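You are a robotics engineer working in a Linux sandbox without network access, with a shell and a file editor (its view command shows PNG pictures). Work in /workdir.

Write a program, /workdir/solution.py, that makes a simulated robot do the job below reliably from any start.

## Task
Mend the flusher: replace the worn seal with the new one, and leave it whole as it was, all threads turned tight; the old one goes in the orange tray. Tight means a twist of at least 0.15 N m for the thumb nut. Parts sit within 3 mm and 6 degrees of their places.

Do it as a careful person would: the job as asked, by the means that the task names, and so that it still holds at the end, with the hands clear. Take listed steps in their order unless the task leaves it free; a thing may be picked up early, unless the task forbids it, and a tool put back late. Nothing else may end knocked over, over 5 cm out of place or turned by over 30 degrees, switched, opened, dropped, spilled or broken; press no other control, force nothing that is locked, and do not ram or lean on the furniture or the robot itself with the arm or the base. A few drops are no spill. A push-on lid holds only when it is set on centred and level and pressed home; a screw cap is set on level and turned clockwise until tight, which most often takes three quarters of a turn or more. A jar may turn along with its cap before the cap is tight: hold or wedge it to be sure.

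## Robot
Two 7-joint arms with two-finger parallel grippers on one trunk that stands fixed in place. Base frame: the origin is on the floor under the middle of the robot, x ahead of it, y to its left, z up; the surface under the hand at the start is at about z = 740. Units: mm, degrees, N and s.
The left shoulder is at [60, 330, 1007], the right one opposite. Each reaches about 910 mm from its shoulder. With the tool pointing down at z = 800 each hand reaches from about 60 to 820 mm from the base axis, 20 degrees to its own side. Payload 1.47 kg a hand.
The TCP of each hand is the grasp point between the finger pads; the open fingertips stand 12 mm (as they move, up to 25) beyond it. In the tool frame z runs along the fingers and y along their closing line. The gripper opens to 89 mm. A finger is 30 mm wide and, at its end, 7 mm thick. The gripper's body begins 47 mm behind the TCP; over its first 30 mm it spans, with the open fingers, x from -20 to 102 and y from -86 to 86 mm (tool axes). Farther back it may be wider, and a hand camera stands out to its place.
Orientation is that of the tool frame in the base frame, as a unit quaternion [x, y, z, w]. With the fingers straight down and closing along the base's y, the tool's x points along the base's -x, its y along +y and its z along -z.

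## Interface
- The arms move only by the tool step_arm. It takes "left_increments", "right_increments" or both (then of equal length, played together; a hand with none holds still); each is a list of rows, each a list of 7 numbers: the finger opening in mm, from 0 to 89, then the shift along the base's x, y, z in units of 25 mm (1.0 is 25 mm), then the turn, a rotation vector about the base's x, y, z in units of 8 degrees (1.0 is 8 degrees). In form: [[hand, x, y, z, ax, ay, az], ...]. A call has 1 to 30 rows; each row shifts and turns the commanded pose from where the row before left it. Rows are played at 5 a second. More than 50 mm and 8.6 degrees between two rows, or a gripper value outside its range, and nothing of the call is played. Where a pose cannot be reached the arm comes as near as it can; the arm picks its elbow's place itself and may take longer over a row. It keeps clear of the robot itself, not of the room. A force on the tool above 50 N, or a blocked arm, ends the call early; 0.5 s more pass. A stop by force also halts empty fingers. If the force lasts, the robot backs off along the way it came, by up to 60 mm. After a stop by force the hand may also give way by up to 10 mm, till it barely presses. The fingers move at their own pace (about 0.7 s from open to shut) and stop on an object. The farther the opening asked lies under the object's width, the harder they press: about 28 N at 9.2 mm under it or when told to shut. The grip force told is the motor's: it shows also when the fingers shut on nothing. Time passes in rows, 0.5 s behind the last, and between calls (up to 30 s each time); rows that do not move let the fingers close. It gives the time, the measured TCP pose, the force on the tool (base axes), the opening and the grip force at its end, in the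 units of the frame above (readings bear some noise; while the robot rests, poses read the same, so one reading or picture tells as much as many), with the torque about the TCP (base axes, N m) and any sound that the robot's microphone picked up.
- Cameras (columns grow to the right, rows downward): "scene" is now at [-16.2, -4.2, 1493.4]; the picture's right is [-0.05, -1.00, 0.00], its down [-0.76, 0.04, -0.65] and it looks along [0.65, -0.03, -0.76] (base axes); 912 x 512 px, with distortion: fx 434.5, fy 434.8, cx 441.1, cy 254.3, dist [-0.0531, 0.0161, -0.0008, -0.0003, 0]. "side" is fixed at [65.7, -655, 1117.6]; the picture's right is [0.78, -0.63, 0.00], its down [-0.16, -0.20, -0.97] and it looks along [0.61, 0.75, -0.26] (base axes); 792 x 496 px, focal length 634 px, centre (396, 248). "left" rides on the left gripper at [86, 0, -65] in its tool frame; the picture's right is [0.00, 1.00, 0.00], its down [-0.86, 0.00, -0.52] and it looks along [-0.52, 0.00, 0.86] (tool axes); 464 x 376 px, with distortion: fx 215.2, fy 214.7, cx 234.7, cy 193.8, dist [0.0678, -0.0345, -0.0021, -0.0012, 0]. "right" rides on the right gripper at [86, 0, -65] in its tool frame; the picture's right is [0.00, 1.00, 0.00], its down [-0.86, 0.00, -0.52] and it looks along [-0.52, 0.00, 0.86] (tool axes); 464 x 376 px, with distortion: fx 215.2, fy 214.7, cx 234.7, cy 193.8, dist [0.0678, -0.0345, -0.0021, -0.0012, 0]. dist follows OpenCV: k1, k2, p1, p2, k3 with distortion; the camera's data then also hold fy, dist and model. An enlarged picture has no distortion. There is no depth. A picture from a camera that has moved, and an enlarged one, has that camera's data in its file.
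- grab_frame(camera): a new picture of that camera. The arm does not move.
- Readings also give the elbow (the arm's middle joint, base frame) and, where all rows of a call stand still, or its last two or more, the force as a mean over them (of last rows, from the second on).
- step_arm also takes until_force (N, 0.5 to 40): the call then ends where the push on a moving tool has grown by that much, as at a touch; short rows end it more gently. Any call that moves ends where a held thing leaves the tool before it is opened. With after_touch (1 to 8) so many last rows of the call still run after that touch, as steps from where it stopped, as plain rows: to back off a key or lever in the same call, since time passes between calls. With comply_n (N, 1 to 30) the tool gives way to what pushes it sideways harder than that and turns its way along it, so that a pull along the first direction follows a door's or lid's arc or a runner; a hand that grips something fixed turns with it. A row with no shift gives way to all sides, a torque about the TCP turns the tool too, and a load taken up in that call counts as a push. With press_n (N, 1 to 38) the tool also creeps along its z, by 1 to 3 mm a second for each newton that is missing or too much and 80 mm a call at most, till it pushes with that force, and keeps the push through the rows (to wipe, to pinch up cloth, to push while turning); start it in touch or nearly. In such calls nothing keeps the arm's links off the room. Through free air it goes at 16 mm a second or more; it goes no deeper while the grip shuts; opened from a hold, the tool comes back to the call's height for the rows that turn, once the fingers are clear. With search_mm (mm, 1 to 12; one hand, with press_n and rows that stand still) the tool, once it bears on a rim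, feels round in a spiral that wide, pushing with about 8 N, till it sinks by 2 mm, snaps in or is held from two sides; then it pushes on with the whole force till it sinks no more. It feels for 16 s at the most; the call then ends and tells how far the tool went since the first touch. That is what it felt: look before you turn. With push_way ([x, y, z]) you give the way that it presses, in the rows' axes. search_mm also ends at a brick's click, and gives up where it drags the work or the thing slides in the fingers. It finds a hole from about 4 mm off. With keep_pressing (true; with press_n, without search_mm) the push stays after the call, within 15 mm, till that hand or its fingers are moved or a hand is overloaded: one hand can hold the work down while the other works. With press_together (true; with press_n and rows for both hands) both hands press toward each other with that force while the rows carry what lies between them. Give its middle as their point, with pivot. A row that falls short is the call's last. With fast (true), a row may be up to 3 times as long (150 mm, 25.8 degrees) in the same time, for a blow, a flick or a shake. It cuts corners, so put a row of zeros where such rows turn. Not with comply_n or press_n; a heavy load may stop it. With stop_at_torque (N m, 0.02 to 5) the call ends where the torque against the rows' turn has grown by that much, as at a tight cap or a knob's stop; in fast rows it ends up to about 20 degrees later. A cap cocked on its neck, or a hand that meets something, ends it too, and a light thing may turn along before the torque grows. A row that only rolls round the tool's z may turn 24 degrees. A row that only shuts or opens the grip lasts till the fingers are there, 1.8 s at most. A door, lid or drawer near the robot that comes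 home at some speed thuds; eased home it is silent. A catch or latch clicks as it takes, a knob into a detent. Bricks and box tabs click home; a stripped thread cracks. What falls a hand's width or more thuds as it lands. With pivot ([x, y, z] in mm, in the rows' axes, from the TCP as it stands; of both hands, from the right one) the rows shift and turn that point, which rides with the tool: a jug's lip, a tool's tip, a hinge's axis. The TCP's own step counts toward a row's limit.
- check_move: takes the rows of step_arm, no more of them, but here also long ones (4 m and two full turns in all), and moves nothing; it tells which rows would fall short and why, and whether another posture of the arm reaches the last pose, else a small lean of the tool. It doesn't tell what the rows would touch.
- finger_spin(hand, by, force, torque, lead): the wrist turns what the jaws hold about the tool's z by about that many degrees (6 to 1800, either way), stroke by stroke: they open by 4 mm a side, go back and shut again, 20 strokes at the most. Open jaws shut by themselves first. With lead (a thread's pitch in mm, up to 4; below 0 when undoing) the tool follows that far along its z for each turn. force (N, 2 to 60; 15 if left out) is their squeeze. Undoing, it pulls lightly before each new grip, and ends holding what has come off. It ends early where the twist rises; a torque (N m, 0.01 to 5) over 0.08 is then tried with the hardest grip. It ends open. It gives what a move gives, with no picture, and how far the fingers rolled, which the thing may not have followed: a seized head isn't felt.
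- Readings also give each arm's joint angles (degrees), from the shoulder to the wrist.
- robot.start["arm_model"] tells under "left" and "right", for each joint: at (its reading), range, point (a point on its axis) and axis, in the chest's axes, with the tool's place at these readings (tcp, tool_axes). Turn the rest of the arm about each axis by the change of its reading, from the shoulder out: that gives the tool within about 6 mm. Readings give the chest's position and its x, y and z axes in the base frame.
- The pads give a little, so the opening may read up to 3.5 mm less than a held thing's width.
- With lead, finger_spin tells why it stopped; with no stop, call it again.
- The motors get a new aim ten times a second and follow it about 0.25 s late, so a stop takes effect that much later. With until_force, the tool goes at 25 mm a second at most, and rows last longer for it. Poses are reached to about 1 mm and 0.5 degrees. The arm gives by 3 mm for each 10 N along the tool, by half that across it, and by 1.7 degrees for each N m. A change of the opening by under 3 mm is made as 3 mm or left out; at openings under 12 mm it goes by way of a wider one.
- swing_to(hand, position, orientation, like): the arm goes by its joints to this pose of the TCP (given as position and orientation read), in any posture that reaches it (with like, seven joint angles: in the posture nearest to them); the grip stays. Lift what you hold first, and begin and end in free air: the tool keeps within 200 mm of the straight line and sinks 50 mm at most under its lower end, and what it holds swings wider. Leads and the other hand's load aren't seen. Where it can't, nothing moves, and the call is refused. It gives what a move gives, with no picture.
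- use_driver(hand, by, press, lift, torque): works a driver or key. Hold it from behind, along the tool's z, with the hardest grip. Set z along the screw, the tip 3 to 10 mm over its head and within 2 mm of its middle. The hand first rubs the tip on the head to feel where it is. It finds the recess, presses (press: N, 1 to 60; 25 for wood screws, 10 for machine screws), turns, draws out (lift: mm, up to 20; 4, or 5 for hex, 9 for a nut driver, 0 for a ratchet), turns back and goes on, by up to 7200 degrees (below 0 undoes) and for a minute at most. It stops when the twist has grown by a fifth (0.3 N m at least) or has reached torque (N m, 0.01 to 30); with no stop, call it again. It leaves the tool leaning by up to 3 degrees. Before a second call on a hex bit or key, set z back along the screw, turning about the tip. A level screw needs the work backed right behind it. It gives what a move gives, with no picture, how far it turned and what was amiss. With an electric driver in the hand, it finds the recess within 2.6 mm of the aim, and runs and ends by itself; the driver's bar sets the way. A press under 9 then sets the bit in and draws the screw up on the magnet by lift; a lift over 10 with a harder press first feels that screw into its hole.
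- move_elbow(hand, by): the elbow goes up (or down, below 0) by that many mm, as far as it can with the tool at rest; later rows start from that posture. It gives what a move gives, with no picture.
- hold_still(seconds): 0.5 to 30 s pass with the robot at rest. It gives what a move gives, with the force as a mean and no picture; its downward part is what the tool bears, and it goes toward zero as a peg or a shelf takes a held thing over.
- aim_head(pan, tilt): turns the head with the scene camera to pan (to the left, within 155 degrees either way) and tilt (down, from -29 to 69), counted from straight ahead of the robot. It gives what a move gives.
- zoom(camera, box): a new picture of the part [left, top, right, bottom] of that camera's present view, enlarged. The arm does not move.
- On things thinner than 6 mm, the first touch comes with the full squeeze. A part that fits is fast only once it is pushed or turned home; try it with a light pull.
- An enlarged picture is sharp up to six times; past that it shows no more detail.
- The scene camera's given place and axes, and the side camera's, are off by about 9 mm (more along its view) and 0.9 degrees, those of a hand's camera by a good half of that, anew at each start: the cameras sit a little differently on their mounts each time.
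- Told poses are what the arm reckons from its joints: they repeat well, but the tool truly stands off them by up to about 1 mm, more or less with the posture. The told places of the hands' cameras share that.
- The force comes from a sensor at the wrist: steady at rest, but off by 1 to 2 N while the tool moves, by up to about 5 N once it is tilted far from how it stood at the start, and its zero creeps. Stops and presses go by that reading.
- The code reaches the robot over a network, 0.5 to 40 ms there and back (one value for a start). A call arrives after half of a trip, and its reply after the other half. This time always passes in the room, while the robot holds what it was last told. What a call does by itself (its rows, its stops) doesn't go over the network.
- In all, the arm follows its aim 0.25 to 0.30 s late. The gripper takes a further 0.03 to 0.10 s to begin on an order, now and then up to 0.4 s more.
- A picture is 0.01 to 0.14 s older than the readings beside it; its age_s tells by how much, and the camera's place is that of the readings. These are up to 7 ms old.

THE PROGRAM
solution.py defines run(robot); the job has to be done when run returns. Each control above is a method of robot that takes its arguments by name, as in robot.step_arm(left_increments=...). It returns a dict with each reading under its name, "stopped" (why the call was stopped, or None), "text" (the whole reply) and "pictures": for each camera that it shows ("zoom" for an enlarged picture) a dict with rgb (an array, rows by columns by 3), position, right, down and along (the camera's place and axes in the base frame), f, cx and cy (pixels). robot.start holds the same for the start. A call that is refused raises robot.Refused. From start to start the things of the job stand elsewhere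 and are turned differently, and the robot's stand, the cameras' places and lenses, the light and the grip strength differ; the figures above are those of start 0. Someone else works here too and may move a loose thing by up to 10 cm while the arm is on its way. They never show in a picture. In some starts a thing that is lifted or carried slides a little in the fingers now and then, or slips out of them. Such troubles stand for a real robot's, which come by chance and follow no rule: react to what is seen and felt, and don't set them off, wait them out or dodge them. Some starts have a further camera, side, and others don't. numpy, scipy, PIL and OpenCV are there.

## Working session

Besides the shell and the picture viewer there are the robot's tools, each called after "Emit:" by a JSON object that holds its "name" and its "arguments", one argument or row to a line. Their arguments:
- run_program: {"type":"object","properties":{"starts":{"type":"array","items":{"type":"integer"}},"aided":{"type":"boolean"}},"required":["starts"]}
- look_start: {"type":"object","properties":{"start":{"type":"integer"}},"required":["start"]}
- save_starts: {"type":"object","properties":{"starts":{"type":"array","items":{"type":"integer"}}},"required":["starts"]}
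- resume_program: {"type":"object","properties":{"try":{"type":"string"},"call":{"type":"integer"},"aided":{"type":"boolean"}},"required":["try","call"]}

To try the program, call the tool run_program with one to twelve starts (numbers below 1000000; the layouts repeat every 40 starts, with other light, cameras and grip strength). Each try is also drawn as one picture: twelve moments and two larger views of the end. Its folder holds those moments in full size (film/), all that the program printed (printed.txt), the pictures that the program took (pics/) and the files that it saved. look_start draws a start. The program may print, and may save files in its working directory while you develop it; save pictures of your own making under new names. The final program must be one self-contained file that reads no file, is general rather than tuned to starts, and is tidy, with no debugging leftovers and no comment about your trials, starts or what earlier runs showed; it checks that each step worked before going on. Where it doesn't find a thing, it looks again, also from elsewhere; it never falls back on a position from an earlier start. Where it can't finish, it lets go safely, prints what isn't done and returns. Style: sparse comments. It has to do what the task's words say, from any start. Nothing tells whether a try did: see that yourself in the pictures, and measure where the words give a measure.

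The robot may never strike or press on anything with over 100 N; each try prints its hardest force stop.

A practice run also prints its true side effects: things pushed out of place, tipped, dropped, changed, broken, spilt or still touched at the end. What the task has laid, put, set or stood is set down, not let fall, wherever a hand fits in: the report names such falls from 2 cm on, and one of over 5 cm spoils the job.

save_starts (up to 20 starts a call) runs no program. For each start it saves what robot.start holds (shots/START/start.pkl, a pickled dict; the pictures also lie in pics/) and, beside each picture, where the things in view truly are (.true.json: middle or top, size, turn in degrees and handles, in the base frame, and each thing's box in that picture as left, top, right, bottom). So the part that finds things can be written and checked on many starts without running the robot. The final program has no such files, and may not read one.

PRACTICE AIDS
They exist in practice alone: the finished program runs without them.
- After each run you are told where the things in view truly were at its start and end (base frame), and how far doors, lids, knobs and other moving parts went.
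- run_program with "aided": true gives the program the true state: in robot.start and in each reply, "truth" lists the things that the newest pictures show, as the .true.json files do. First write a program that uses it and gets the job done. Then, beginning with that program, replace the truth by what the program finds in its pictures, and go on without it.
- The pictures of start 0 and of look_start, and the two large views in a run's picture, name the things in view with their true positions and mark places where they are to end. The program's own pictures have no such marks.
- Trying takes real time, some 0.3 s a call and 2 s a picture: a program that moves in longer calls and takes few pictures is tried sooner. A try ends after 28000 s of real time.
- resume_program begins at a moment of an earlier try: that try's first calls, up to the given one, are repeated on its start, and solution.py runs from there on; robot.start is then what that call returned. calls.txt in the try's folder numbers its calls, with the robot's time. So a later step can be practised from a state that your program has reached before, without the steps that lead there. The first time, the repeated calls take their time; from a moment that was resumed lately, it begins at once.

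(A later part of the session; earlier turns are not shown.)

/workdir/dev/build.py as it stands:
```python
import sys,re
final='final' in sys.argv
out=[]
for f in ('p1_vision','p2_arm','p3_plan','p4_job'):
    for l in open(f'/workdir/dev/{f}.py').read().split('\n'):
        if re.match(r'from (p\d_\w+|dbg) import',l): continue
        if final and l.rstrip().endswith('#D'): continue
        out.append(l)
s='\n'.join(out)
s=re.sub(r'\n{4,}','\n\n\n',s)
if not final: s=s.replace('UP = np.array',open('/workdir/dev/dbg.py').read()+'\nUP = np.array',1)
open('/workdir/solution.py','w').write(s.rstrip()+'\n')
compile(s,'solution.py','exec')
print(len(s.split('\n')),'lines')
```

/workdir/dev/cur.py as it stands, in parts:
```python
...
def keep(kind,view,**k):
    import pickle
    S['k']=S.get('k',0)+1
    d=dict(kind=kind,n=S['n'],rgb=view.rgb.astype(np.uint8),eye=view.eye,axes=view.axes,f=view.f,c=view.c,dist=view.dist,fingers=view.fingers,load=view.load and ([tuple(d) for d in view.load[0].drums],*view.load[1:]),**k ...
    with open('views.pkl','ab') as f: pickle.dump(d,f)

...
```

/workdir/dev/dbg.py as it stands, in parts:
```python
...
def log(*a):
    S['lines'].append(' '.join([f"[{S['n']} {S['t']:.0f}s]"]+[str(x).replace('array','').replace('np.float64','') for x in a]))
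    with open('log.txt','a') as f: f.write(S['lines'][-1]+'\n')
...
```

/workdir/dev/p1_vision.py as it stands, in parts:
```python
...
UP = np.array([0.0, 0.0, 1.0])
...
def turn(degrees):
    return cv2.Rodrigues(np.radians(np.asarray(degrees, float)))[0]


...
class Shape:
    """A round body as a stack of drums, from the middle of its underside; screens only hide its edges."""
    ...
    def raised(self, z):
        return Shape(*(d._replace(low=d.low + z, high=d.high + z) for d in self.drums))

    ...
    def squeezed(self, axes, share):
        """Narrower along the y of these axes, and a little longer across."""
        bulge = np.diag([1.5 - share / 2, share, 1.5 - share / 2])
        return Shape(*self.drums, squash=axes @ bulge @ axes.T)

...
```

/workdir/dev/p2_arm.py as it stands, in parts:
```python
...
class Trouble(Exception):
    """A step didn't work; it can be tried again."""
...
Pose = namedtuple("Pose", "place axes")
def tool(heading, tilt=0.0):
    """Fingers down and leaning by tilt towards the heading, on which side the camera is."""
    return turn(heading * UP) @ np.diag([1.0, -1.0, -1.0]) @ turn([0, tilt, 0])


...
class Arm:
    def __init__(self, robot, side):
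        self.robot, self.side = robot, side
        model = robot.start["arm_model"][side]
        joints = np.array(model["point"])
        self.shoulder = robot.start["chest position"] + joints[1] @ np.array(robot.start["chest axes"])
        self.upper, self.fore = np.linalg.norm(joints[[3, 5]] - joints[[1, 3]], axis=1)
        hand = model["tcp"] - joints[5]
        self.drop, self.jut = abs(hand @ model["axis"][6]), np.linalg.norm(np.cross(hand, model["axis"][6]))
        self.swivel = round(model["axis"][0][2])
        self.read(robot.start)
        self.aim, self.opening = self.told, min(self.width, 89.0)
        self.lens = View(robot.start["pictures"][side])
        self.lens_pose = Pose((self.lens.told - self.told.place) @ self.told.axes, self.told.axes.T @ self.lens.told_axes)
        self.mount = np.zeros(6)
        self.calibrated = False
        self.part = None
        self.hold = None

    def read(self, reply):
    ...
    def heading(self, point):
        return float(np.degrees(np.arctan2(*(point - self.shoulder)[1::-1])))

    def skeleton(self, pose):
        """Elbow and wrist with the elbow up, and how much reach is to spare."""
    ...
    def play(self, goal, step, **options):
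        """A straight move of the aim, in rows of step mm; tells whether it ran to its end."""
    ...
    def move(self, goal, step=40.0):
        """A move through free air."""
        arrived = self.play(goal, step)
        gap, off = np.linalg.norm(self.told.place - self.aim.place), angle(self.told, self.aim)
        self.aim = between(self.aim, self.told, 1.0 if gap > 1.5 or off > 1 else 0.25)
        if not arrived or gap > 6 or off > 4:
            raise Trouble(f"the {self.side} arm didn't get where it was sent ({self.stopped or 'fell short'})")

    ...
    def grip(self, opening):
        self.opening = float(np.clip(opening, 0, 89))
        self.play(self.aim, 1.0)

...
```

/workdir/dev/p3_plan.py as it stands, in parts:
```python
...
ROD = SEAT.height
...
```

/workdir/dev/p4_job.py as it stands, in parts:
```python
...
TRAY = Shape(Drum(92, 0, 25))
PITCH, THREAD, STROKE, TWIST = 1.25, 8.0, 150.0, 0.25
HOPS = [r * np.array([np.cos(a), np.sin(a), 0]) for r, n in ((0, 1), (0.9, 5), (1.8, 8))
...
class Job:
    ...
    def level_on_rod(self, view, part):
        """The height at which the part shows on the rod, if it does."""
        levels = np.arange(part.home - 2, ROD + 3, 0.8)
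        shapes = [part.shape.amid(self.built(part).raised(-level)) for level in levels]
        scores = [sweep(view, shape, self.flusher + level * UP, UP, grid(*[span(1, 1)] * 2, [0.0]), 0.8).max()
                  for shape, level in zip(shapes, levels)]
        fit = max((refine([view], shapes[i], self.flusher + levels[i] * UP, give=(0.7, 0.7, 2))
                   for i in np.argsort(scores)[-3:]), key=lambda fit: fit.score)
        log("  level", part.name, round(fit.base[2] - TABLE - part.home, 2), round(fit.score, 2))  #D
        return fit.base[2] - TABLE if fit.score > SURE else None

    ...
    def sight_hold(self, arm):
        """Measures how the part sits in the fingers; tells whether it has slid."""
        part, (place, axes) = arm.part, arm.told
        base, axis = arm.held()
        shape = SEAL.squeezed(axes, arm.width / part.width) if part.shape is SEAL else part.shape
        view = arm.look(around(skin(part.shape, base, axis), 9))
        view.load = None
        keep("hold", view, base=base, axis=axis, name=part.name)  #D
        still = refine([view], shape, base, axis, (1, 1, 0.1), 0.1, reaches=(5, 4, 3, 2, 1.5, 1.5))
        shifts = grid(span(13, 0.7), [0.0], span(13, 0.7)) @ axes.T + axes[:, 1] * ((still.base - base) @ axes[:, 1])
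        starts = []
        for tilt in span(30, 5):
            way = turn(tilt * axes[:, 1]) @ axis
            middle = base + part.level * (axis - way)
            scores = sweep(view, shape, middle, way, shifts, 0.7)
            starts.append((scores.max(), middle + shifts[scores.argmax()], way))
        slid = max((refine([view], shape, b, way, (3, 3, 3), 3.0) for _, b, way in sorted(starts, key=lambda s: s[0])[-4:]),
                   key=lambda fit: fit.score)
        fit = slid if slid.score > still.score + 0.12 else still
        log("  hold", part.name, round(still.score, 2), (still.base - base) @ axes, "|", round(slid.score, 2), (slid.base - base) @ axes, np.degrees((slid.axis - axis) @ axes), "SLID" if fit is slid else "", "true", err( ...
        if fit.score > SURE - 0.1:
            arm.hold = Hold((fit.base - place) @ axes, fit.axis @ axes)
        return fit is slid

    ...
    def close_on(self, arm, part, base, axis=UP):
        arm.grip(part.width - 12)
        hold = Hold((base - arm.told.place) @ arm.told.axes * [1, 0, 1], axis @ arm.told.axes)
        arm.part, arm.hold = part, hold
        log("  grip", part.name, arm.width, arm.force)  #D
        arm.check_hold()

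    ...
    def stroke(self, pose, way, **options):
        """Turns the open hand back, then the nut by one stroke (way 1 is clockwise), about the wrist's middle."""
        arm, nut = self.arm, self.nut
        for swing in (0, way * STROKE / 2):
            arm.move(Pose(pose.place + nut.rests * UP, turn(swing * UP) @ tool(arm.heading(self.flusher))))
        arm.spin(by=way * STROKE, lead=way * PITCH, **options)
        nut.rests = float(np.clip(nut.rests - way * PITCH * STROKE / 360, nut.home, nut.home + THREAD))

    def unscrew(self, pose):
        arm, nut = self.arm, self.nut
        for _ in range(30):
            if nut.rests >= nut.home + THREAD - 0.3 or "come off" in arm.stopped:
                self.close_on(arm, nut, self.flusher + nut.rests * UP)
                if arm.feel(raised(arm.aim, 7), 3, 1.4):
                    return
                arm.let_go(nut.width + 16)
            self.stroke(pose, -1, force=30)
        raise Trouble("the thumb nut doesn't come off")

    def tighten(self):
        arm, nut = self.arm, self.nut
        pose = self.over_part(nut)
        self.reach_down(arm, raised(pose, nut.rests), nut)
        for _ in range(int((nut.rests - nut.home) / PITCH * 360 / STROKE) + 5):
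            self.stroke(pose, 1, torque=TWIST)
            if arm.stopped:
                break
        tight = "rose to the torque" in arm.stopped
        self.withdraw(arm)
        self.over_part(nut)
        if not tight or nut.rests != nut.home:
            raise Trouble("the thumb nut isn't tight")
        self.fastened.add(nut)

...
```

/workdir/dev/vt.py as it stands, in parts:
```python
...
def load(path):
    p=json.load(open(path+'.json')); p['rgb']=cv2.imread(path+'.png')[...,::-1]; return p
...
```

Emit:
{"name": "resume_program", "arguments": {
  "try": "013_start2",
  "call": 351,
  "aided": true
}}

```text
start 2: the program ran to its end; ended at 870 s after 118 calls; force stops 0; side effects: none; picture: runs/016_start2/film.png
truly, at the start (base frame, mm): valve seat middle [513.0, 275.0, 813.0], turned -137.0 degrees; new seal middle [640.0, 441.0, 757.0], turned -93.0 degrees; valve cage middle [513.0, 275.0, 816.0], turned -137.0 degrees; thumb nut middle [513.0, 275.0, 864.0], turned -137.0 degrees; rod cap middle [513.0, 275.0, 884.0], turned -137.0 degrees; worn seal middle [513.0, 275.0, 793.0], turned -137.0 degrees; orange tray top [627.0, -190.0, 744.0], turned -98.0 degrees
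truly, at the end (base frame, mm): valve seat middle [513.0, 275.0, 813.0], turned -135.0 degrees; new seal middle [513.0, 275.0, 793.0], turned -113.0 degrees; valve cage middle [513.0, 275.0, 816.0], turned -134.0 degrees; thumb nut middle [513.0, 275.0, 864.0], turned -143.0 degrees; rod cap middle [369.0, 249.0, 749.0], turned -145.0 degrees; worn seal middle [629.0, -187.0, 747.0], turned -173.0 degrees; orange tray top [627.0, -190.0, 744.0], turned -98.0 degrees; spares tray middle [640.0, 441.0, 749.0], turned -93.0 degrees; flusher leaflet middle [875.0, 166.0, 873.0], turned -89.0 degrees
(0.03, -0.9, None, None)
[1.5, 3.5, 5.4, 7.3]
1 [-0.2, -0.08, -0.14, -0.13, -0.16, -0.1] [(7.2, -135.0, -137.0), (7.4, -132.0, -137.0)]
-1 [0.1, 0.07, 0.21, 0.12, 0.13, 0.18, 0.16, 0.25, 0.18, 0.27, 0.14, 0.23, 0.21, 0.21, 0.34, 0.42, 0.28, 0.37, 0.35, 0.5, 0.33, 0.34, 0.27, 0.25, 0.37, 0.32, 0.22, 0.35, 0.18, 0.31, 0.3, 0.15, 0.18, 0.28, 0.19, 0.14, 0.2, 0.1, 0.24, 0.16, 0.12, 0.18] [(7.3, -134.0, -137.0), (5.0, -136.0, -137.0), (5.1, -139.0, -137.0), (5.2, -141.0, -137.0), (5.7, -143.0, -137.0), (6.1, -146.0, -137.0), (5.1, -147.0, -137.0), (5.2, -148.0, -137.0), (2.5, -148.0, -138.0), (3.9, -149.0, -138.0), (3.2, -149.0, -138.0), (5.0, -149.0, -138.0), (2.7, -149.0, -138.0), (2.9, -149.0, -138.0)]
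1 [-0.12, -0.34, -0.27, -0.09, -0.13, -0.17, -0.24, -0.24, -0.18, -0.21, -0.12, -0.01, -0.14, -0.05, -0.15, -0.16, -0.05, -0.04, -0.05, -0.05, 0.01, 0.03, -0.06, -0.3, -0.24, -0.42, -0.17, -0.39, -0.28, -0.5, -0.29, -0.44, -0.42, -0.43, -0.41, -0.24] [(3.9, -149.0, -138.0), (3.5, -149.0, -138.0), (4.1, -149.0, -138.0), (4.1, -149.0, -138.0), (5.0, -149.0, -138.0), (3.9, -149.0, -138.0), (3.5, -149.0, -138.0), (5.0, -149.0, -137.0), (4.4, -148.0, -137.0), (5.2, -146.0, -136.0), (4.6, -144.0, -135.0), (4.5, -143.0, -135.0)]
```

```bash
cd /workdir/dev; python3 - <<'E'
import re,pickle
def sub(f,a,b):
    s=open(f).read(); assert s.count(a)==1,(f,a,s.count(a)); open(f,'w').write(s.replace(a,b))
sub('p1_vision.py','''        """Narrower along the y of these axes, and a little longer across."""
        bulge = np.diag([1.5 - share / 2, share, 1.5 - share / 2])
        return Shape(*self.drums, squash=axes @ bulge @ axes.T)''','''        """Narrower along the y of these axes."""
        return Shape(*self.drums, squash=axes @ np.diag([1.0, share, 1.0]) @ axes.T)''')
sub('p4_job.py','SEAL.squeezed(axes, arm.width / part.width)','SEAL.squeezed(axes, (arm.width + 0.7) / part.width)')
sub('p4_job.py','PITCH, THREAD, STROKE, TWIST = 1.25, 8.0, 150.0, 0.25','PITCH, THREAD, STROKE = 1.25, 8.0, 150.0\nTIGHT = 0.15')
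sub('p4_job.py','''            if nut.rests >= nut.home + THREAD - 0.3 or "come off" in arm.stopped:
                self.close_on(arm, nut, self.flusher + nut.rests * UP)
''','''            if nut.rests >= nut.home + THREAD - 0.3 or "come off" in arm.stopped:
                self.close_on(arm, nut, self.flusher + (arm.told.place[2] - pose.place[2]) * UP)
''')
sub('p4_job.py','''        for _ in range(int((nut.rests - nut.home) / PITCH * 360 / STROKE) + 5):
            self.stroke(pose, 1, torque=TWIST)
            if arm.stopped:
                break
        tight = "rose to the torque" in arm.stopped
''','''        tight = False
        for _ in range(int((nut.rests - nut.home) / PITCH * 360 / STROKE) + 6):
            self.stroke(pose, 1, torque=TIGHT)
            tight = bool(arm.stopped) and self.snug() > 1.5 * TIGHT
            if tight:
                break
''')
sub('p4_job.py','''    def tighten(self):
''','''    def snug(self):
        """The last degrees, pressing down so that the flusher doesn't turn along; gives the twist reached."""
        arm = self.arm
        arm.move(Pose(arm.aim.place, turn(12 * UP) @ tool(arm.heading(self.flusher))))
        slack, twists = arm.torque[2], []
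        arm.grip(0)
        arm.play(raised(arm.aim, -3.5), 1.2)
        while len(twists) < 24 and sum(twists[-3:]) < 6 * TIGHT:
            arm.play(Pose(arm.aim.place, turn(-1.2 * UP) @ arm.aim.axes), 1.0)
            twists.append(arm.torque[2] - slack)
        log("  snug", [round(t, 2) for t in twists], arm.force, arm.width)  #D
        arm.play(raised(arm.aim, 3.5), 2.0)
        arm.grip(self.nut.width + 16)
        return np.convolve(twists, np.ones(3) / 3).max()

    def tighten(self):
''')
sub('p4_job.py','''        levels = np.arange(part.home - 2, ROD + 3, 0.8)
''','''        keep("level", view, name=part.name, flusher=self.flusher, stack=[(p.name, p.rests) for p in self.stack])  #D
        levels = np.arange(part.home - 2, ROD + 3, 0.8)
''')
sub('p2_arm.py','''        """A move through free air."""
''','''        """A move through free air."""
        if self.skeleton(goal)[2] < 2 < self.skeleton(self.aim)[2]:
            raise Trouble(f"the {self.side} arm doesn't reach")
''')
st=pickle.load(open('/workdir/shots/0/start.pkl','rb'))
print(st['arm_model']['left']['range'],st['arm_model']['right']['range'])
E
python3 build.py
```

```text
[[-175.0, 175.0], [-116.0, 118.0], [-175.0, 175.0], [-3.0, 181.0], [-175.0, 175.0], [-95.0, 178.0], [-175.0, 175.0]] [[-175.0, 175.0], [-116.0, 118.0], [-175.0, 175.0], [-3.0, 181.0], [-175.0, 175.0], [-95.0, 178.0], [-175.0, 175.0]]
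1309 lines
```

Emit:
{"name": "run_program", "arguments": {
  "starts": [10,13,15,16,17,18,19,20,21,22,23,24],
  "aided": true
}}

```text
start 10: the program ran to its end; ended at 428 s after 169 calls; force stops 0; side effects: fv worn is still touched; picture: runs/017_start10/film.png
truly, at the start (base frame, mm): valve seat middle [699.0, -96.0, 813.0], turned 108.0 degrees; new seal middle [742.0, -518.0, 757.0], turned 88.0 degrees; valve cage middle [699.0, -96.0, 816.0], turned 108.0 degrees; thumb nut middle [699.0, -96.0, 864.0], turned 108.0 degrees; rod cap middle [699.0, -96.0, 884.0], turned 108.0 degrees; worn seal middle [699.0, -96.0, 793.0], turned 108.0 degrees; orange tray top [686.0, 122.0, 744.0], turned 100.0 degrees; flusher leaflet middle [443.0, -158.0, 873.0], turned 93.0 degrees; scrap tray middle [686.0, 122.0, 752.0], turned 100.0 degrees
truly, at the end (base frame, mm): valve seat middle [699.0, -96.0, 813.0], turned 108.0 degrees; new seal middle [742.0, -518.0, 757.0], turned 88.0 degrees; lift tube middle [570.0, -491.0, 767.0], turned 71.0 degrees; float middle [711.0, -270.0, 754.0], turned 93.0 degrees; valve cage middle [610.0, -10.0, 781.0], turned 119.0 degrees; thumb nut middle [649.0, -311.0, 746.0], turned 106.0 degrees; rod cap middle [650.0, -231.0, 749.0], turned 98.0 degrees; worn seal middle [698.0, -95.0, 898.0], turned 112.0 degrees; orange tray top [686.0, 122.0, 744.0], turned 100.0 degrees; flusher leaflet middle [443.0, -158.0, 873.0], turned 93.0 degrees; scrap tray middle [686.0, 122.0, 752.0], turned 100.0 degrees; gift tray middle [505.0, -80.0, 556.0], turned 90.0 degrees
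Trouble: the worn seal sticks on the rod
Trouble: the right arm has no clear path
Trouble: the right arm has no clear path
Trouble: the right arm has no clear path
Not done: the right arm has no clear path

start 13: the program ran to its end; ended at 409 s after 159 calls; force stops 0; side effects: fv worn is still touched; picture: runs/017_start13/film.png
truly, at the start (base frame, mm): valve seat middle [656.0, -115.0, 813.0], turned 146.0 degrees; new seal middle [699.0, -523.0, 757.0], turned 97.0 degrees; valve cage middle [656.0, -115.0, 816.0], turned 146.0 degrees; thumb nut middle [656.0, -115.0, 864.0], turned 146.0 degrees; rod cap middle [656.0, -115.0, 884.0], turned 146.0 degrees; worn seal middle [656.0, -115.0, 793.0], turned 146.0 degrees; orange tray top [653.0, 106.0, 744.0], turned 81.0 degrees; flusher leaflet middle [447.0, -141.0, 873.0], turned 89.0 degrees
truly, at the end (base frame, mm): valve seat middle [656.0, -115.0, 813.0], turned 146.0 degrees; new seal middle [699.0, -523.0, 757.0], turned 97.0 degrees; lift tube middle [711.0, -230.0, 767.0], turned 135.0 degrees; float middle [492.0, -470.0, 754.0], turned 108.0 degrees; valve cage middle [590.0, -410.0, 781.0], turned 118.0 degrees; thumb nut middle [631.0, -350.0, 746.0], turned 136.0 degrees; rod cap middle [650.0, -270.0, 749.0], turned 131.0 degrees; worn seal middle [656.0, -115.0, 894.0], turned 146.0 degrees; orange tray top [653.0, 106.0, 744.0], turned 81.0 degrees; flusher leaflet middle [447.0, -141.0, 873.0], turned 89.0 degrees; scrap tray middle [653.0, 106.0, 752.0], turned 81.0 degrees; gift tray middle [505.0, -80.0, 556.0], turned 90.0 degrees; spares tray middle [699.0, -523.0, 749.0], turned 97.0 degrees
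Trouble: the right arm has no clear path
Trouble: the right arm has no clear path
Trouble: the right arm has no clear path
Trouble: the right arm has no clear path
Not done: the right arm has no clear path

start 15: the program ran to its end; ended at 832 s after 394 calls; force stops 0; side effects: none; picture: runs/017_start15/film.png
truly, at the start (base frame, mm): valve seat middle [546.0, 134.0, 813.0], turned -102.0 degrees; new seal middle [671.0, 541.0, 757.0], turned -93.0 degrees; valve cage middle [546.0, 134.0, 816.0], turned -102.0 degrees; thumb nut middle [546.0, 134.0, 864.0], turned -102.0 degrees; rod cap middle [546.0, 134.0, 884.0], turned -102.0 degrees; worn seal middle [546.0, 134.0, 793.0], turned -102.0 degrees; orange tray top [605.0, -114.0, 744.0], turned -73.0 degrees; scrap tray middle [605.0, -114.0, 752.0], turned -73.0 degrees
truly, at the end (base frame, mm): valve seat middle [546.0, 133.0, 813.0], turned -102.0 degrees; new seal middle [546.0, 134.0, 793.0], turned -132.0 degrees; valve cage middle [546.0, 133.0, 816.0], turned -102.0 degrees; thumb nut middle [546.0, 133.0, 864.0], turned -103.0 degrees; rod cap middle [546.0, 133.0, 884.0], turned -83.0 degrees; worn seal middle [604.0, -114.0, 747.0], turned -118.0 degrees; orange tray top [606.0, -115.0, 744.0], turned -73.0 degrees

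start 16: the program ran to its end; ended at 615 s after 308 calls; force stops 0; side effects: fv cage is still touched; picture: runs/017_start16/film.png
truly, at the start (base frame, mm): valve seat middle [708.0, 110.0, 813.0], turned -106.0 degrees; new seal middle [695.0, 433.0, 757.0], turned -98.0 degrees; valve cage middle [708.0, 110.0, 816.0], turned -106.0 degrees; thumb nut middle [708.0, 110.0, 864.0], turned -106.0 degrees; rod cap middle [708.0, 110.0, 884.0], turned -106.0 degrees; worn seal middle [708.0, 110.0, 793.0], turned -106.0 degrees; orange tray top [750.0, -143.0, 744.0], turned -61.0 degrees
truly, at the end (base frame, mm): valve seat middle [707.0, 110.0, 813.0], turned -105.0 degrees; new seal middle [707.0, 110.0, 793.0], turned -127.0 degrees; float middle [707.0, 109.0, 826.0], turned -96.0 degrees; valve cage middle [569.0, 50.0, 812.0], turned -115.0 degrees; thumb nut middle [571.0, 151.0, 746.0], turned -109.0 degrees; rod cap middle [630.0, 231.0, 749.0], turned -96.0 degrees; worn seal middle [751.0, -142.0, 747.0], turned -121.0 degrees; orange tray top [750.0, -143.0, 744.0], turned -61.0 degrees; scrap tray middle [750.0, -143.0, 752.0], turned -61.0 degrees; flusher leaflet middle [941.0, 211.0, 873.0], turned -97.0 degrees; spares tray middle [695.0, 432.0, 749.0], turned -98.0 degrees
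Trouble: the flusher is out of reach
Trouble: the flusher is out of reach
Trouble: the flusher is out of reach
Trouble: the flusher is out of reach
Not done: the flusher is out of reach

start 17: the program ran to its end; ended at 348 s after 125 calls; force stops 0; side effects: none; picture: runs/017_start17/film.png
truly, at the start (base frame, mm): valve seat middle [384.0, 101.0, 813.0], turned -138.0 degrees; new seal middle [619.0, 488.0, 757.0], turned -100.0 degrees; lift tube middle [384.0, 101.0, 823.0], turned -138.0 degrees; valve cage middle [384.0, 101.0, 816.0], turned -138.0 degrees; thumb nut middle [384.0, 101.0, 864.0], turned -138.0 degrees; rod cap middle [384.0, 101.0, 884.0], turned -138.0 degrees; worn seal middle [384.0, 101.0, 793.0], turned -138.0 degrees; orange tray top [704.0, -72.0, 744.0], turned -108.0 degrees
truly, at the end (base frame, mm): valve seat middle [384.0, 101.0, 813.0], turned -138.0 degrees; new seal middle [619.0, 488.0, 757.0], turned -100.0 degrees; lift tube middle [385.0, 101.0, 823.0], turned -138.0 degrees; float middle [385.0, 101.0, 826.0], turned -137.0 degrees; valve cage middle [330.0, -30.0, 781.0], turned -155.0 degrees; thumb nut middle [390.0, 251.0, 746.0], turned -111.0 degrees; rod cap middle [450.0, -30.0, 749.0], turned -145.0 degrees; worn seal middle [385.0, 101.0, 793.0], turned -138.0 degrees; orange tray top [704.0, -72.0, 744.0], turned -108.0 degrees; scrap tray middle [704.0, -72.0, 752.0], turned -108.0 degrees
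Trouble: the float isn't on the rod
Trouble: the float can't be found
Trouble: the float can't be found
Trouble: the float can't be found
Not done: the float can't be found

start 18: the program ran to its end; ended at 399 s after 152 calls; force stops 0; side effects: none; picture: runs/017_start18/film.png
truly, at the start (base frame, mm): valve seat middle [501.0, 102.0, 813.0], turned -134.0 degrees; new seal middle [688.0, 492.0, 757.0], turned -99.0 degrees; valve cage middle [501.0, 102.0, 816.0], turned -134.0 degrees; thumb nut middle [501.0, 102.0, 864.0], turned -134.0 degrees; rod cap middle [501.0, 102.0, 884.0], turned -134.0 degrees; worn seal middle [501.0, 102.0, 793.0], turned -134.0 degrees; orange tray top [693.0, -163.0, 744.0], turned -62.0 degrees; scrap tray middle [693.0, -163.0, 752.0], turned -62.0 degrees
truly, at the end (base frame, mm): valve seat middle [501.0, 102.0, 813.0], turned -134.0 degrees; new seal middle [688.0, 492.0, 757.0], turned -99.0 degrees; lift tube middle [531.0, 252.0, 767.0], turned -117.0 degrees; float middle [371.0, 150.0, 754.0], turned -137.0 degrees; valve cage middle [511.0, -49.0, 781.0], turned -146.0 degrees; thumb nut middle [390.0, 11.0, 746.0], turned -139.0 degrees; rod cap middle [431.0, 231.0, 749.0], turned -121.0 degrees; worn seal middle [501.0, 102.0, 793.0], turned -135.0 degrees; orange tray top [693.0, -163.0, 744.0], turned -62.0 degrees; scrap tray middle [693.0, -163.0, 752.0], turned -62.0 degrees
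Trouble: the worn seal isn't on the rod
Trouble: the worn seal can't be found
Trouble: the worn seal can't be found
Trouble: the worn seal can't be found
Not done: the worn seal can't be found

start 19: the program ran to its end; ended at 820 s after 379 calls; force stops 0; side effects: none; picture: runs/017_start19/film.png
truly, at the start (base frame, mm): valve seat middle [525.0, 264.0, 813.0], turned -138.0 degrees; new seal middle [645.0, 464.0, 757.0], turned -98.0 degrees; valve cage middle [525.0, 264.0, 816.0], turned -138.0 degrees; thumb nut middle [525.0, 264.0, 864.0], turned -138.0 degrees; rod cap middle [525.0, 264.0, 884.0], turned -138.0 degrees; worn seal middle [525.0, 264.0, 793.0], turned -138.0 degrees; orange tray top [700.0, -169.0, 744.0], turned -73.0 degrees
truly, at the end (base frame, mm): valve seat middle [525.0, 264.0, 813.0], turned -139.0 degrees; new seal middle [524.0, 264.0, 793.0], turned -118.0 degrees; valve cage middle [525.0, 264.0, 816.0], turned -139.0 degrees; thumb nut middle [525.0, 264.0, 864.0], turned -147.0 degrees; rod cap middle [525.0, 264.0, 884.0], turned -146.0 degrees; worn seal middle [702.0, -166.0, 747.0], turned -167.0 degrees; orange tray top [700.0, -169.0, 744.0], turned -73.0 degrees

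start 20: the program ran to its end; ended at 869 s after 411 calls; force stops 0; side effects: none; picture: runs/017_start20/film.png
truly, at the start (base frame, mm): valve seat middle [696.0, 130.0, 813.0], turned -56.0 degrees; new seal middle [690.0, 357.0, 757.0], turned -85.0 degrees; valve cage middle [696.0, 130.0, 816.0], turned -56.0 degrees; thumb nut middle [696.0, 130.0, 864.0], turned -56.0 degrees; rod cap middle [696.0, 130.0, 884.0], turned -56.0 degrees; worn seal middle [696.0, 130.0, 793.0], turned -56.0 degrees; orange tray top [647.0, -239.0, 744.0], turned -75.0 degrees
truly, at the end (base frame, mm): valve seat middle [696.0, 130.0, 813.0], turned -56.0 degrees; new seal middle [695.0, 130.0, 793.0], turned -100.0 degrees; valve cage middle [696.0, 130.0, 816.0], turned -56.0 degrees; thumb nut middle [696.0, 130.0, 864.0], turned -64.0 degrees; rod cap middle [696.0, 130.0, 884.0], turned -55.0 degrees; worn seal middle [647.0, -237.0, 747.0], turned -80.0 degrees; orange tray top [647.0, -239.0, 744.0], turned -75.0 degrees
Trouble: the worn seal sticks on the rod

start 21: the program ran to its end; ended at 849 s after 406 calls; force stops 0; side effects: none; picture: runs/017_start21/film.png
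truly, at the start (base frame, mm): valve seat middle [611.0, 262.0, 813.0], turned -126.0 degrees; new seal middle [642.0, 425.0, 757.0], turned -83.0 degrees; valve cage middle [611.0, 262.0, 816.0], turned -126.0 degrees; thumb nut middle [611.0, 262.0, 864.0], turned -126.0 degrees; rod cap middle [611.0, 262.0, 884.0], turned -126.0 degrees; worn seal middle [611.0, 262.0, 793.0], turned -126.0 degrees; orange tray top [642.0, -152.0, 744.0], turned -114.0 degrees; scrap tray middle [642.0, -152.0, 752.0], turned -114.0 degrees
truly, at the end (base frame, mm): valve seat middle [611.0, 262.0, 813.0], turned -126.0 degrees; new seal middle [611.0, 262.0, 793.0], turned -101.0 degrees; valve cage middle [611.0, 262.0, 816.0], turned -131.0 degrees; thumb nut middle [611.0, 262.0, 864.0], turned -129.0 degrees; rod cap middle [611.0, 262.0, 884.0], turned -124.0 degrees; worn seal middle [641.0, -153.0, 747.0], turned -158.0 degrees; orange tray top [642.0, -153.0, 744.0], turned -114.0 degrees

start 22: the program ran to its end; ended at 522 s after 247 calls; force stops 0; side effects: none; picture: runs/017_start22/film.png
truly, at the start (base frame, mm): valve seat middle [707.0, 189.0, 813.0], turned -131.0 degrees; new seal middle [716.0, 432.0, 757.0], turned -89.0 degrees; valve cage middle [707.0, 189.0, 816.0], turned -131.0 degrees; thumb nut middle [707.0, 189.0, 864.0], turned -131.0 degrees; rod cap middle [707.0, 189.0, 884.0], turned -131.0 degrees; worn seal middle [707.0, 189.0, 793.0], turned -131.0 degrees; orange tray top [710.0, -184.0, 744.0], turned -115.0 degrees
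truly, at the end (base frame, mm): valve seat middle [707.0, 189.0, 813.0], turned -131.0 degrees; new seal middle [707.0, 188.0, 793.0], turned -112.0 degrees; lift tube middle [707.0, 188.0, 823.0], turned -129.0 degrees; float middle [707.0, 187.0, 826.0], turned -136.0 degrees; valve cage middle [592.0, 363.0, 781.0], turned -122.0 degrees; thumb nut middle [570.0, 231.0, 746.0], turned -96.0 degrees; rod cap middle [571.0, 130.0, 749.0], turned -140.0 degrees; worn seal middle [711.0, -181.0, 747.0], turned -151.0 degrees; orange tray top [711.0, -184.0, 744.0], turned -115.0 degrees; spares tray middle [716.0, 431.0, 749.0], turned -89.0 degrees; flusher leaflet middle [914.0, 177.0, 873.0], turned -86.0 degrees
Trouble: the valve cage isn't where it was
Trouble: the valve cage can't be found
Trouble: the valve cage can't be found
Trouble: the valve cage can't be found
Not done: the valve cage can't be found

start 23: the program ran to its end; ended at 885 s after 424 calls; force stops 0; side effects: none; picture: runs/017_start23/film.png
truly, at the start (base frame, mm): valve seat middle [580.0, 225.0, 813.0], turned -106.0 degrees; new seal middle [660.0, 351.0, 757.0], turned -112.0 degrees; valve cage middle [580.0, 225.0, 816.0], turned -106.0 degrees; thumb nut middle [580.0, 225.0, 864.0], turned -106.0 degrees; rod cap middle [580.0, 225.0, 884.0], turned -106.0 degrees; worn seal middle [580.0, 225.0, 793.0], turned -106.0 degrees; orange tray top [697.0, -246.0, 744.0], turned -88.0 degrees
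truly, at the end (base frame, mm): valve seat middle [580.0, 225.0, 813.0], turned -106.0 degrees; new seal middle [580.0, 224.0, 793.0], turned -124.0 degrees; valve cage middle [581.0, 224.0, 816.0], turned -106.0 degrees; thumb nut middle [580.0, 225.0, 864.0], turned -101.0 degrees; rod cap middle [580.0, 225.0, 884.0], turned -106.0 degrees; worn seal middle [698.0, -244.0, 747.0], turned -174.0 degrees; orange tray top [697.0, -246.0, 744.0], turned -88.0 degrees

start 24: the program ran to its end; ended at 825 s after 395 calls; force stops 0; side effects: none; picture: runs/017_start24/film.png
truly, at the start (base frame, mm): valve seat middle [484.0, 371.0, 813.0], turned -115.0 degrees; new seal middle [615.0, 489.0, 757.0], turned -75.0 degrees; valve cage middle [484.0, 371.0, 816.0], turned -115.0 degrees; thumb nut middle [484.0, 371.0, 864.0], turned -115.0 degrees; rod cap middle [484.0, 371.0, 884.0], turned -115.0 degrees; worn seal middle [484.0, 371.0, 793.0], turned -115.0 degrees; orange tray top [627.0, -147.0, 744.0], turned -108.0 degrees; spares tray middle [615.0, 489.0, 749.0], turned -75.0 degrees
truly, at the end (base frame, mm): valve seat middle [484.0, 370.0, 813.0], turned -115.0 degrees; new seal middle [484.0, 371.0, 793.0], turned -86.0 degrees; valve cage middle [483.0, 370.0, 816.0], turned -117.0 degrees; thumb nut middle [484.0, 370.0, 864.0], turned -118.0 degrees; rod cap middle [484.0, 370.0, 884.0], turned -114.0 degrees; worn seal middle [627.0, -146.0, 747.0], turned -160.0 degrees; orange tray top [627.0, -146.0, 744.0], turned -108.0 degrees
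```

```bash
cd /workdir/runs; for s in 15 19 20 21 23 24; do echo == $s; grep -E "snug|rose" 017_start$s/log.txt | sed -e 's/np.float64//g; s/[()]//g' | cut -c1-250; done; for s in 10 13 15 16 17 18 19 20 21 22 23 24; do echo == $s; grep -E "caught|SLID| on new|level.*seal" 017_start$s/log.txt | cut -c1-170; done
```

```text
== 15
[344 779s]       # finger_spin {'hand': 'left', 'by': 150.0, 'lead': 1.25, 'torque': 0.15} | the twist at the wrist rose to the torque asked for ['fingers rolled: 41.0', 'strokes: 2'] [545.6, 132.8, 886.0] 44.7 [ 18.  15.   4. 112.  -2.  53.  56.]
[366 798s]   snug [0.13, 0.12, 0.06, 0.05, 0.04, -0.04, 0.08, 0.15, 0.14, 0.15, 0.19, 0.21, 0.23, 0.25, 0.26, 0.21, 0.29, 0.32, 0.33] [ 1.6 -1.5  4.2] 28.9
== 19
[340 778s]       # finger_spin {'hand': 'left', 'by': 150.0, 'lead': 1.25, 'torque': 0.15} | the twist at the wrist rose to the torque asked for ['fingers rolled: 62.0', 'strokes: 3'] [524.3, 264.6, 885.9] 44.6 [  5.   5.   3. 125.  -0.  50.   7.]
[351 788s]   snug [0.02, -0.05, 0.02, 0.11, 0.21, 0.26, 0.3, 0.42] [ 0.6 -0.8  4.4] 28.8
== 20
[360 815s]       # finger_spin {'hand': 'left', 'by': 150.0, 'lead': 1.25, 'torque': 0.15} | the twist at the wrist rose to the torque asked for ['fingers rolled: 62.0', 'strokes: 3'] [694.5, 129.1, 885.8] 44.0 [15. 44.  4. 66. -3. 70.  6.]
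[383 833s]   snug [0.08, 0.08, 0.05, 0.03, 0.04, 0.03, 0.14, 0.16, 0.14, 0.17, 0.18, 0.11, 0.19, 0.24, 0.25, 0.22, 0.29, 0.24, 0.29, 0.37] [ 0.4 -1.6  3.8] 28.8
== 21
[352 793s]       # finger_spin {'hand': 'left', 'by': 150.0, 'lead': 1.25, 'torque': 0.15} | the twist at the wrist rose to the torque asked for ['fingers rolled: 62.0', 'strokes: 3'] [611.6, 262.0, 884.8] 44.7 [  4.  21.   4. 104.  -2.  55.  -4.]
[378 815s]   snug [0.12, 0.17, 0.19, 0.22, 0.2, 0.19, 0.17, 0.14, 0.14, 0.12, 0.08, 0.0, 0.07, 0.01, 0.0, 0.13, 0.16, 0.25, 0.23, 0.2, 0.31, 0.33, 0.33] [ 0.1 -0.4  4.6] 28.9
== 23
[369 831s]       # finger_spin {'hand': 'left', 'by': 150.0, 'lead': 1.25, 'torque': 0.15} | the twist at the wrist rose to the torque asked for ['fingers rolled: 62.0', 'strokes: 3'] [579.2, 224.3, 885.8] 44.6 [  7.  16.   5. 110.  -2.  54.   5.]
[396 852s]   snug [0.14, 0.18, 0.23, 0.25, 0.2, 0.29, 0.23, 0.3, 0.25, 0.12, 0.27, 0.21, 0.25, 0.2, 0.21, 0.12, 0.19, 0.13, 0.14, 0.07, 0.08, -0.01, 0.13, 0.2] [-0.2  0.   4. ] 28.4
== 24
[340 770s]       # finger_spin {'hand': 'left', 'by': 150.0, 'lead': 1.25, 'torque': 0.15} | the twist at the wrist rose to the torque asked for ['fingers rolled: 62.0', 'strokes: 3'] [484.0, 370.7, 885.4] 44.8 [ -4.  -2.  -2. 134.   0.  48.  -5.]
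[367 792s]   snug [0.16, 0.19, 0.2, 0.17, 0.18, 0.16, 0.22, 0.2, 0.18, 0.1, 0.05, 0.11, 0.12, 0.09, 0.05, 0.01, 0.02, 0.15, 0.22, 0.26, 0.26, 0.29, 0.33, 0.36] [-0.3 -1.3  5.1] 28.3
== 10
[154 397s]   level worn seal -1.19 0.39
[165 415s]   level worn seal 0.11 0.79
== 13
[155 396s]   level worn seal 3.86 0.4
== 15
[150 385s]   level worn seal -0.86 0.82
[190 447s]    on new seal 0.9 [ 0.6 -2.7  1.5]
[195 454s]   level new seal -0.67 0.86
[207 468s]   hold lift tube 0.34 [1.3 0.6 0. ] | 0.62 [-0.1  0.5  3. ] [ 0.2 -0.1 -0. ] SLID true err [ 0.5 -1.3  0. ]
[286 563s]    caught thumb nut -2.3 [0. 0. 0.] [ 0.1 -0.2  0. ] [ 0.9 -0.4  0.6]
== 16
[151 399s]   level worn seal -0.12 0.73
[184 445s]   hold new seal 0.45 [-0.1  0.4 -0.1] | 0.59 [ 2.4  0.6 -2.1] [-2.2 -0.3 -1.4] SLID true err [ 0.6 -1.7  2.6] tilt 1
[193 457s]    on new seal 3.3 [0.5 0.1 1.3]
[198 464s]   level new seal 2.55 0.57
[201 466s]   level new seal 0.1 0.8
[211 482s]   hold new seal 0.41 [ 0.   0.5 -0.1] | 0.59 [ 2.9  0.8 -2.3] [-2.5 -0.9 -1.6] SLID true err [ 0.7 -1.3  3.3] tilt 2
[221 497s]    on new seal 3.8 [0.6 0.4 1.2]
[226 504s]   level new seal 3.97 0.45
[229 505s]   level new seal 0.05 0.77
[239 522s]   hold new seal 0.36 [-0.2  0.2 -0.2] | 0.58 [ 2.7  0.7 -2.6] [-2.5 -2.  -1.6] SLID true err [ 0.8 -0.9  2.3] tilt 3
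[249 536s]    on new seal 3.8 [0.4 0.3 1.2]
[254 543s]   level new seal -0.41 0.78
== 17
[98 310s]   hold thumb nut 0.51 [2.  0.5 0.1] | 0.67 [0.7 0.6 1.5] [ 0.  -0.3  0. ] SLID true err [ 0.2 -0.2 -0.1]
== 18
[152 399s]   level worn seal -0.72 0.33
== 19
[148 384s]   level worn seal -0.1 0.81
[182 431s]   hold new seal 0.44 [ 0.4 -0.6  0.2] | 0.62 [ 2.3 -0.6 -1.3] [-1.8 -1.  -1.2] SLID true err [0.9 0.  2.4] tilt 1
[191 444s]    on new seal 2.7 [0.4 0.1 0.6]
[196 452s]   level new seal -0.09 0.84
[282 562s]    caught thumb nut -2.5 [0. 0. 0.] [0.1 0.2 0. ] [ 0.4 -0.3  0.1]
== 20
[86 304s]   hold thumb nut 0.41 [ 0.9 -0.2  0.1] | 0.66 [-1.2 -0.1  2.2] [ 0.4 -0.1  0. ] SLID true err [-1.8 -1.9 -1.2]
[103 330s]   hold valve cage 0.64 [-0.4 -0.1 -0.2] | 0.76 [-0.4 -0.2 -0.6] [0.2 0.3 0. ] SLID true err [-1.8 -1.5 -1. ]
[121 356s]   hold float 0.48 [-0.6 -0.6  0.1] | 0.75 [-1.7 -0.2  1.2] [ 0.1 -0.4  0. ] SLID true err [-1.6 -1.  -0.5] tilt 1
[140 384s]   hold lift tube 0.43 [ 0.7 -0.9  0.2] | 0.61 [-0.5 -0.8  1.1] [ 0.2 -0.1  0. ] SLID true err [-0.9 -1.9 -1.2]
[149 395s]   level worn seal -1.69 0.77
[160 413s]   level worn seal 1.99 0.45
[195 462s]   hold new seal 0.62 [ 0.  -0.2  0.1] | 0.76 [-1.1 -0.6  1.2] [1.2 2.8 0.9] SLID true err [-2.5 -2.  -2. ] tilt 2
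[204 475s]    on new seal -1.3 [-0.1 -0.9  0.7]
[209 482s]   level new seal -0.5 0.81
[245 526s]   hold float 0.48 [ 0.2 -0.5  0.2] | 0.71 [-0.7 -0.5  1.2] [0.1 0.1 0. ] SLID true err [-1.7 -1.3 -0.7]
[302 596s]    caught thumb nut -2.4 [0. 0. 0.] [0.6 0.4 0. ] [ 0.5 -0.5  0.5]
== 21
[151 394s]   level worn seal -0.86 0.81
[193 456s]    on new seal 0.4 [-0.6 -0.4  1. ]
[198 462s]   level new seal -0.23 0.84
[233 506s]   hold float 0.52 [ 0.5  0.3 -0.1] | 0.77 [ 1.1  0.2 -1.1] [0.2 0.  0. ] SLID true err [-0.2 -0.4 -0.1]
[261 537s]   hold valve cage 0.54 [1.1 0.4 0.3] | 0.79 [0.6 0.4 0.9] [ 0.2  0.1 -0. ] SLID true err [-0.  -0.5 -0.4]
[294 576s]    caught thumb nut -2.7 [0. 0. 0.] [-0.2 -0.   0. ] [-0.1 -0.6  0.3]
== 22
[149 392s]   level worn seal -0.46 0.78
[190 451s]    on new seal 0.1 [ 0.  -0.5  0.4]
[195 458s]   level new seal -0.18 0.82
== 23
[150 392s]   level worn seal -0.89 0.79
[189 455s]   hold worn seal 0.38 [-0.2 -0.2 -0.1] | 0.59 [ 2.4  0.2 -2.5] [-1.3  0.   0. ] SLID true err [2.3 0.5 2. ]
[218 494s]    on new seal 0.2 [-0.2  0.4  0.7]
[223 501s]   level new seal -0.6 0.81
[310 611s]    caught thumb nut -2.1 [0. 0. 0.] [0.  0.1 0. ] [-0.2  0.7  0.8]
== 24
[150 382s]   level worn seal -0.17 0.72
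[187 432s]    caught new seal -2.8 [0. 0. 0.] [0.1 0.2 0. ] [ 0.  -0.5  0.4]
[191 442s]    on new seal 0.2 [ 0.2 -0.3  1. ]
[196 449s]   level new seal -0.23 0.83
[388 813s]    caught rod cap -1.8 [0. 0. 0.] [-0.3 -0.1  0. ] [-0.3 -1.2  0.7]
```

```bash
cd /workdir/runs; for s in 10 13 16 17 18 20 22; do echo == $s; grep -m1 -B5 -A1 TROUBLE 017_start$s/log.txt | cut -c1-200; done
```

```text
== 10
[151 393s]   sight lift tube 5 [0.71, 0.71, 0.2] err [0.5 0.5 0. ]
[153 397s]   flusher 4 [0.69, 0.55, 0.32] err [-1.   1.5]
[154 397s]   rod 0.76 [ 0.3 -1.4  0. ] err [-0.7  0.1]
[154 397s]   level worn seal -1.19 0.39
[157 405s]   grip worn seal 43.9 [2.1 0.  2. ]
[161 410s] TROUBLE the worn seal sticks on the rod
[164 415s]   flusher 4 [0.61, 0.6, 0.36] err [-1.1  0.2]
== 13
[151 393s]   sight lift tube 5 [0.65, 0.64, 0.19] err [-0.1 -0.   0. ]
[154 396s]   flusher 4 [0.55, 0.31, 0.29] err [ 1.6 -1.9]
[155 396s]   rod 0.67 [-1.1  1.   0. ] err [ 0.5 -0.9]
[155 396s]   level worn seal 3.86 0.4
[158 404s]   grip worn seal 43.9 [-0.4  0.   0.8]
[159 409s] TROUBLE the right arm has no clear path
[159 409s] TROUBLE the right arm has no clear path
== 16
[301 606s]   flusher 4 [0.48, 0.45, 0.23] err [ 0.5 -1.2]
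[302 606s]   rod 0.59 [ 0.1 -0.   0. ] err [ 0.6 -1.2]
[302 606s]   level float -0.41 0.78
[304 609s]   sight valve cage 5 [0.78, 0.31, 0.29] err [-0.5 -0.3  0.5]
[307 614s]   grip valve cage 58.0 [-0.7  0.2  0.9]
[308 615s] TROUBLE the flusher is out of reach
[308 615s] TROUBLE the flusher is out of reach
== 17
[118 342s]   down valve cage -0.1 [0.2 0.2 0.2]
[121 345s]   sight valve cage 5 [0.77, 0.77, 0.29] err [ 0.6 -0.3  0.5]
[124 347s]   flusher 4 [0.52, 0.46, 0.28] err [1.  1.3]
[125 347s]   rod 0.56 [-0.2 -1.4  0. ] err [ 0.8 -0.1]
[125 347s]   level float 1.33 0.33
[125 347s] TROUBLE the float isn't on the rod
[125 347s] TROUBLE the float can't be found
== 18
[145 393s]   down lift tube 0.2 [ 0.6 -0.4 -0.4]
[148 396s]   sight lift tube 5 [0.63, 0.63, 0.16] err [-0.6 -1.9  0. ]
[151 399s]   flusher 4 [0.56, 0.3, 0.29] err [-0.6 -2.5]
[152 399s]   rod 0.65 [0.4 1.4 0. ] err [-0.2 -1. ]
[152 399s]   level worn seal -0.72 0.33
[152 399s] TROUBLE the worn seal isn't on the rod
[152 399s] TROUBLE the worn seal can't be found
== 20
[146 392s]   sight lift tube 5 [0.66, 0.66, 0.3] err [-1.  -1.5  0. ]
[148 395s]   flusher 4 [0.52, 0.52, 0.3] err [-2.4 -2. ]
[149 395s]   rod 0.67 [0.4 0.  0. ] err [-1.9 -2. ]
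[149 395s]   level worn seal -1.69 0.77
[152 403s]   grip worn seal 43.1 [ 0.3 -2.8  0. ]
[156 407s] TROUBLE the worn seal sticks on the rod
[159 413s]   flusher 4 [0.48, 0.3, 0.27] err [-2.3 -0.7]
== 22
[242 519s]   flusher 4 [0.45, 0.3, 0.26] err [-0.  -1.1]
[243 519s]   rod 0.7 [-0.2  0.1  0. ] err [-0.3 -1. ]
[243 519s]   level float 0.13 0.82
[246 522s]   sight valve cage 5 [0.07, 0.05, 0.05] err [ 30.5 -50.3   0.5]
[247 522s]   sight valve cage 30 [0.17, 0.16, 0.16] err [-24.6 -59.    0.5]
[247 522s] TROUBLE the valve cage isn't where it was
[247 522s] TROUBLE the valve cage can't be found
```

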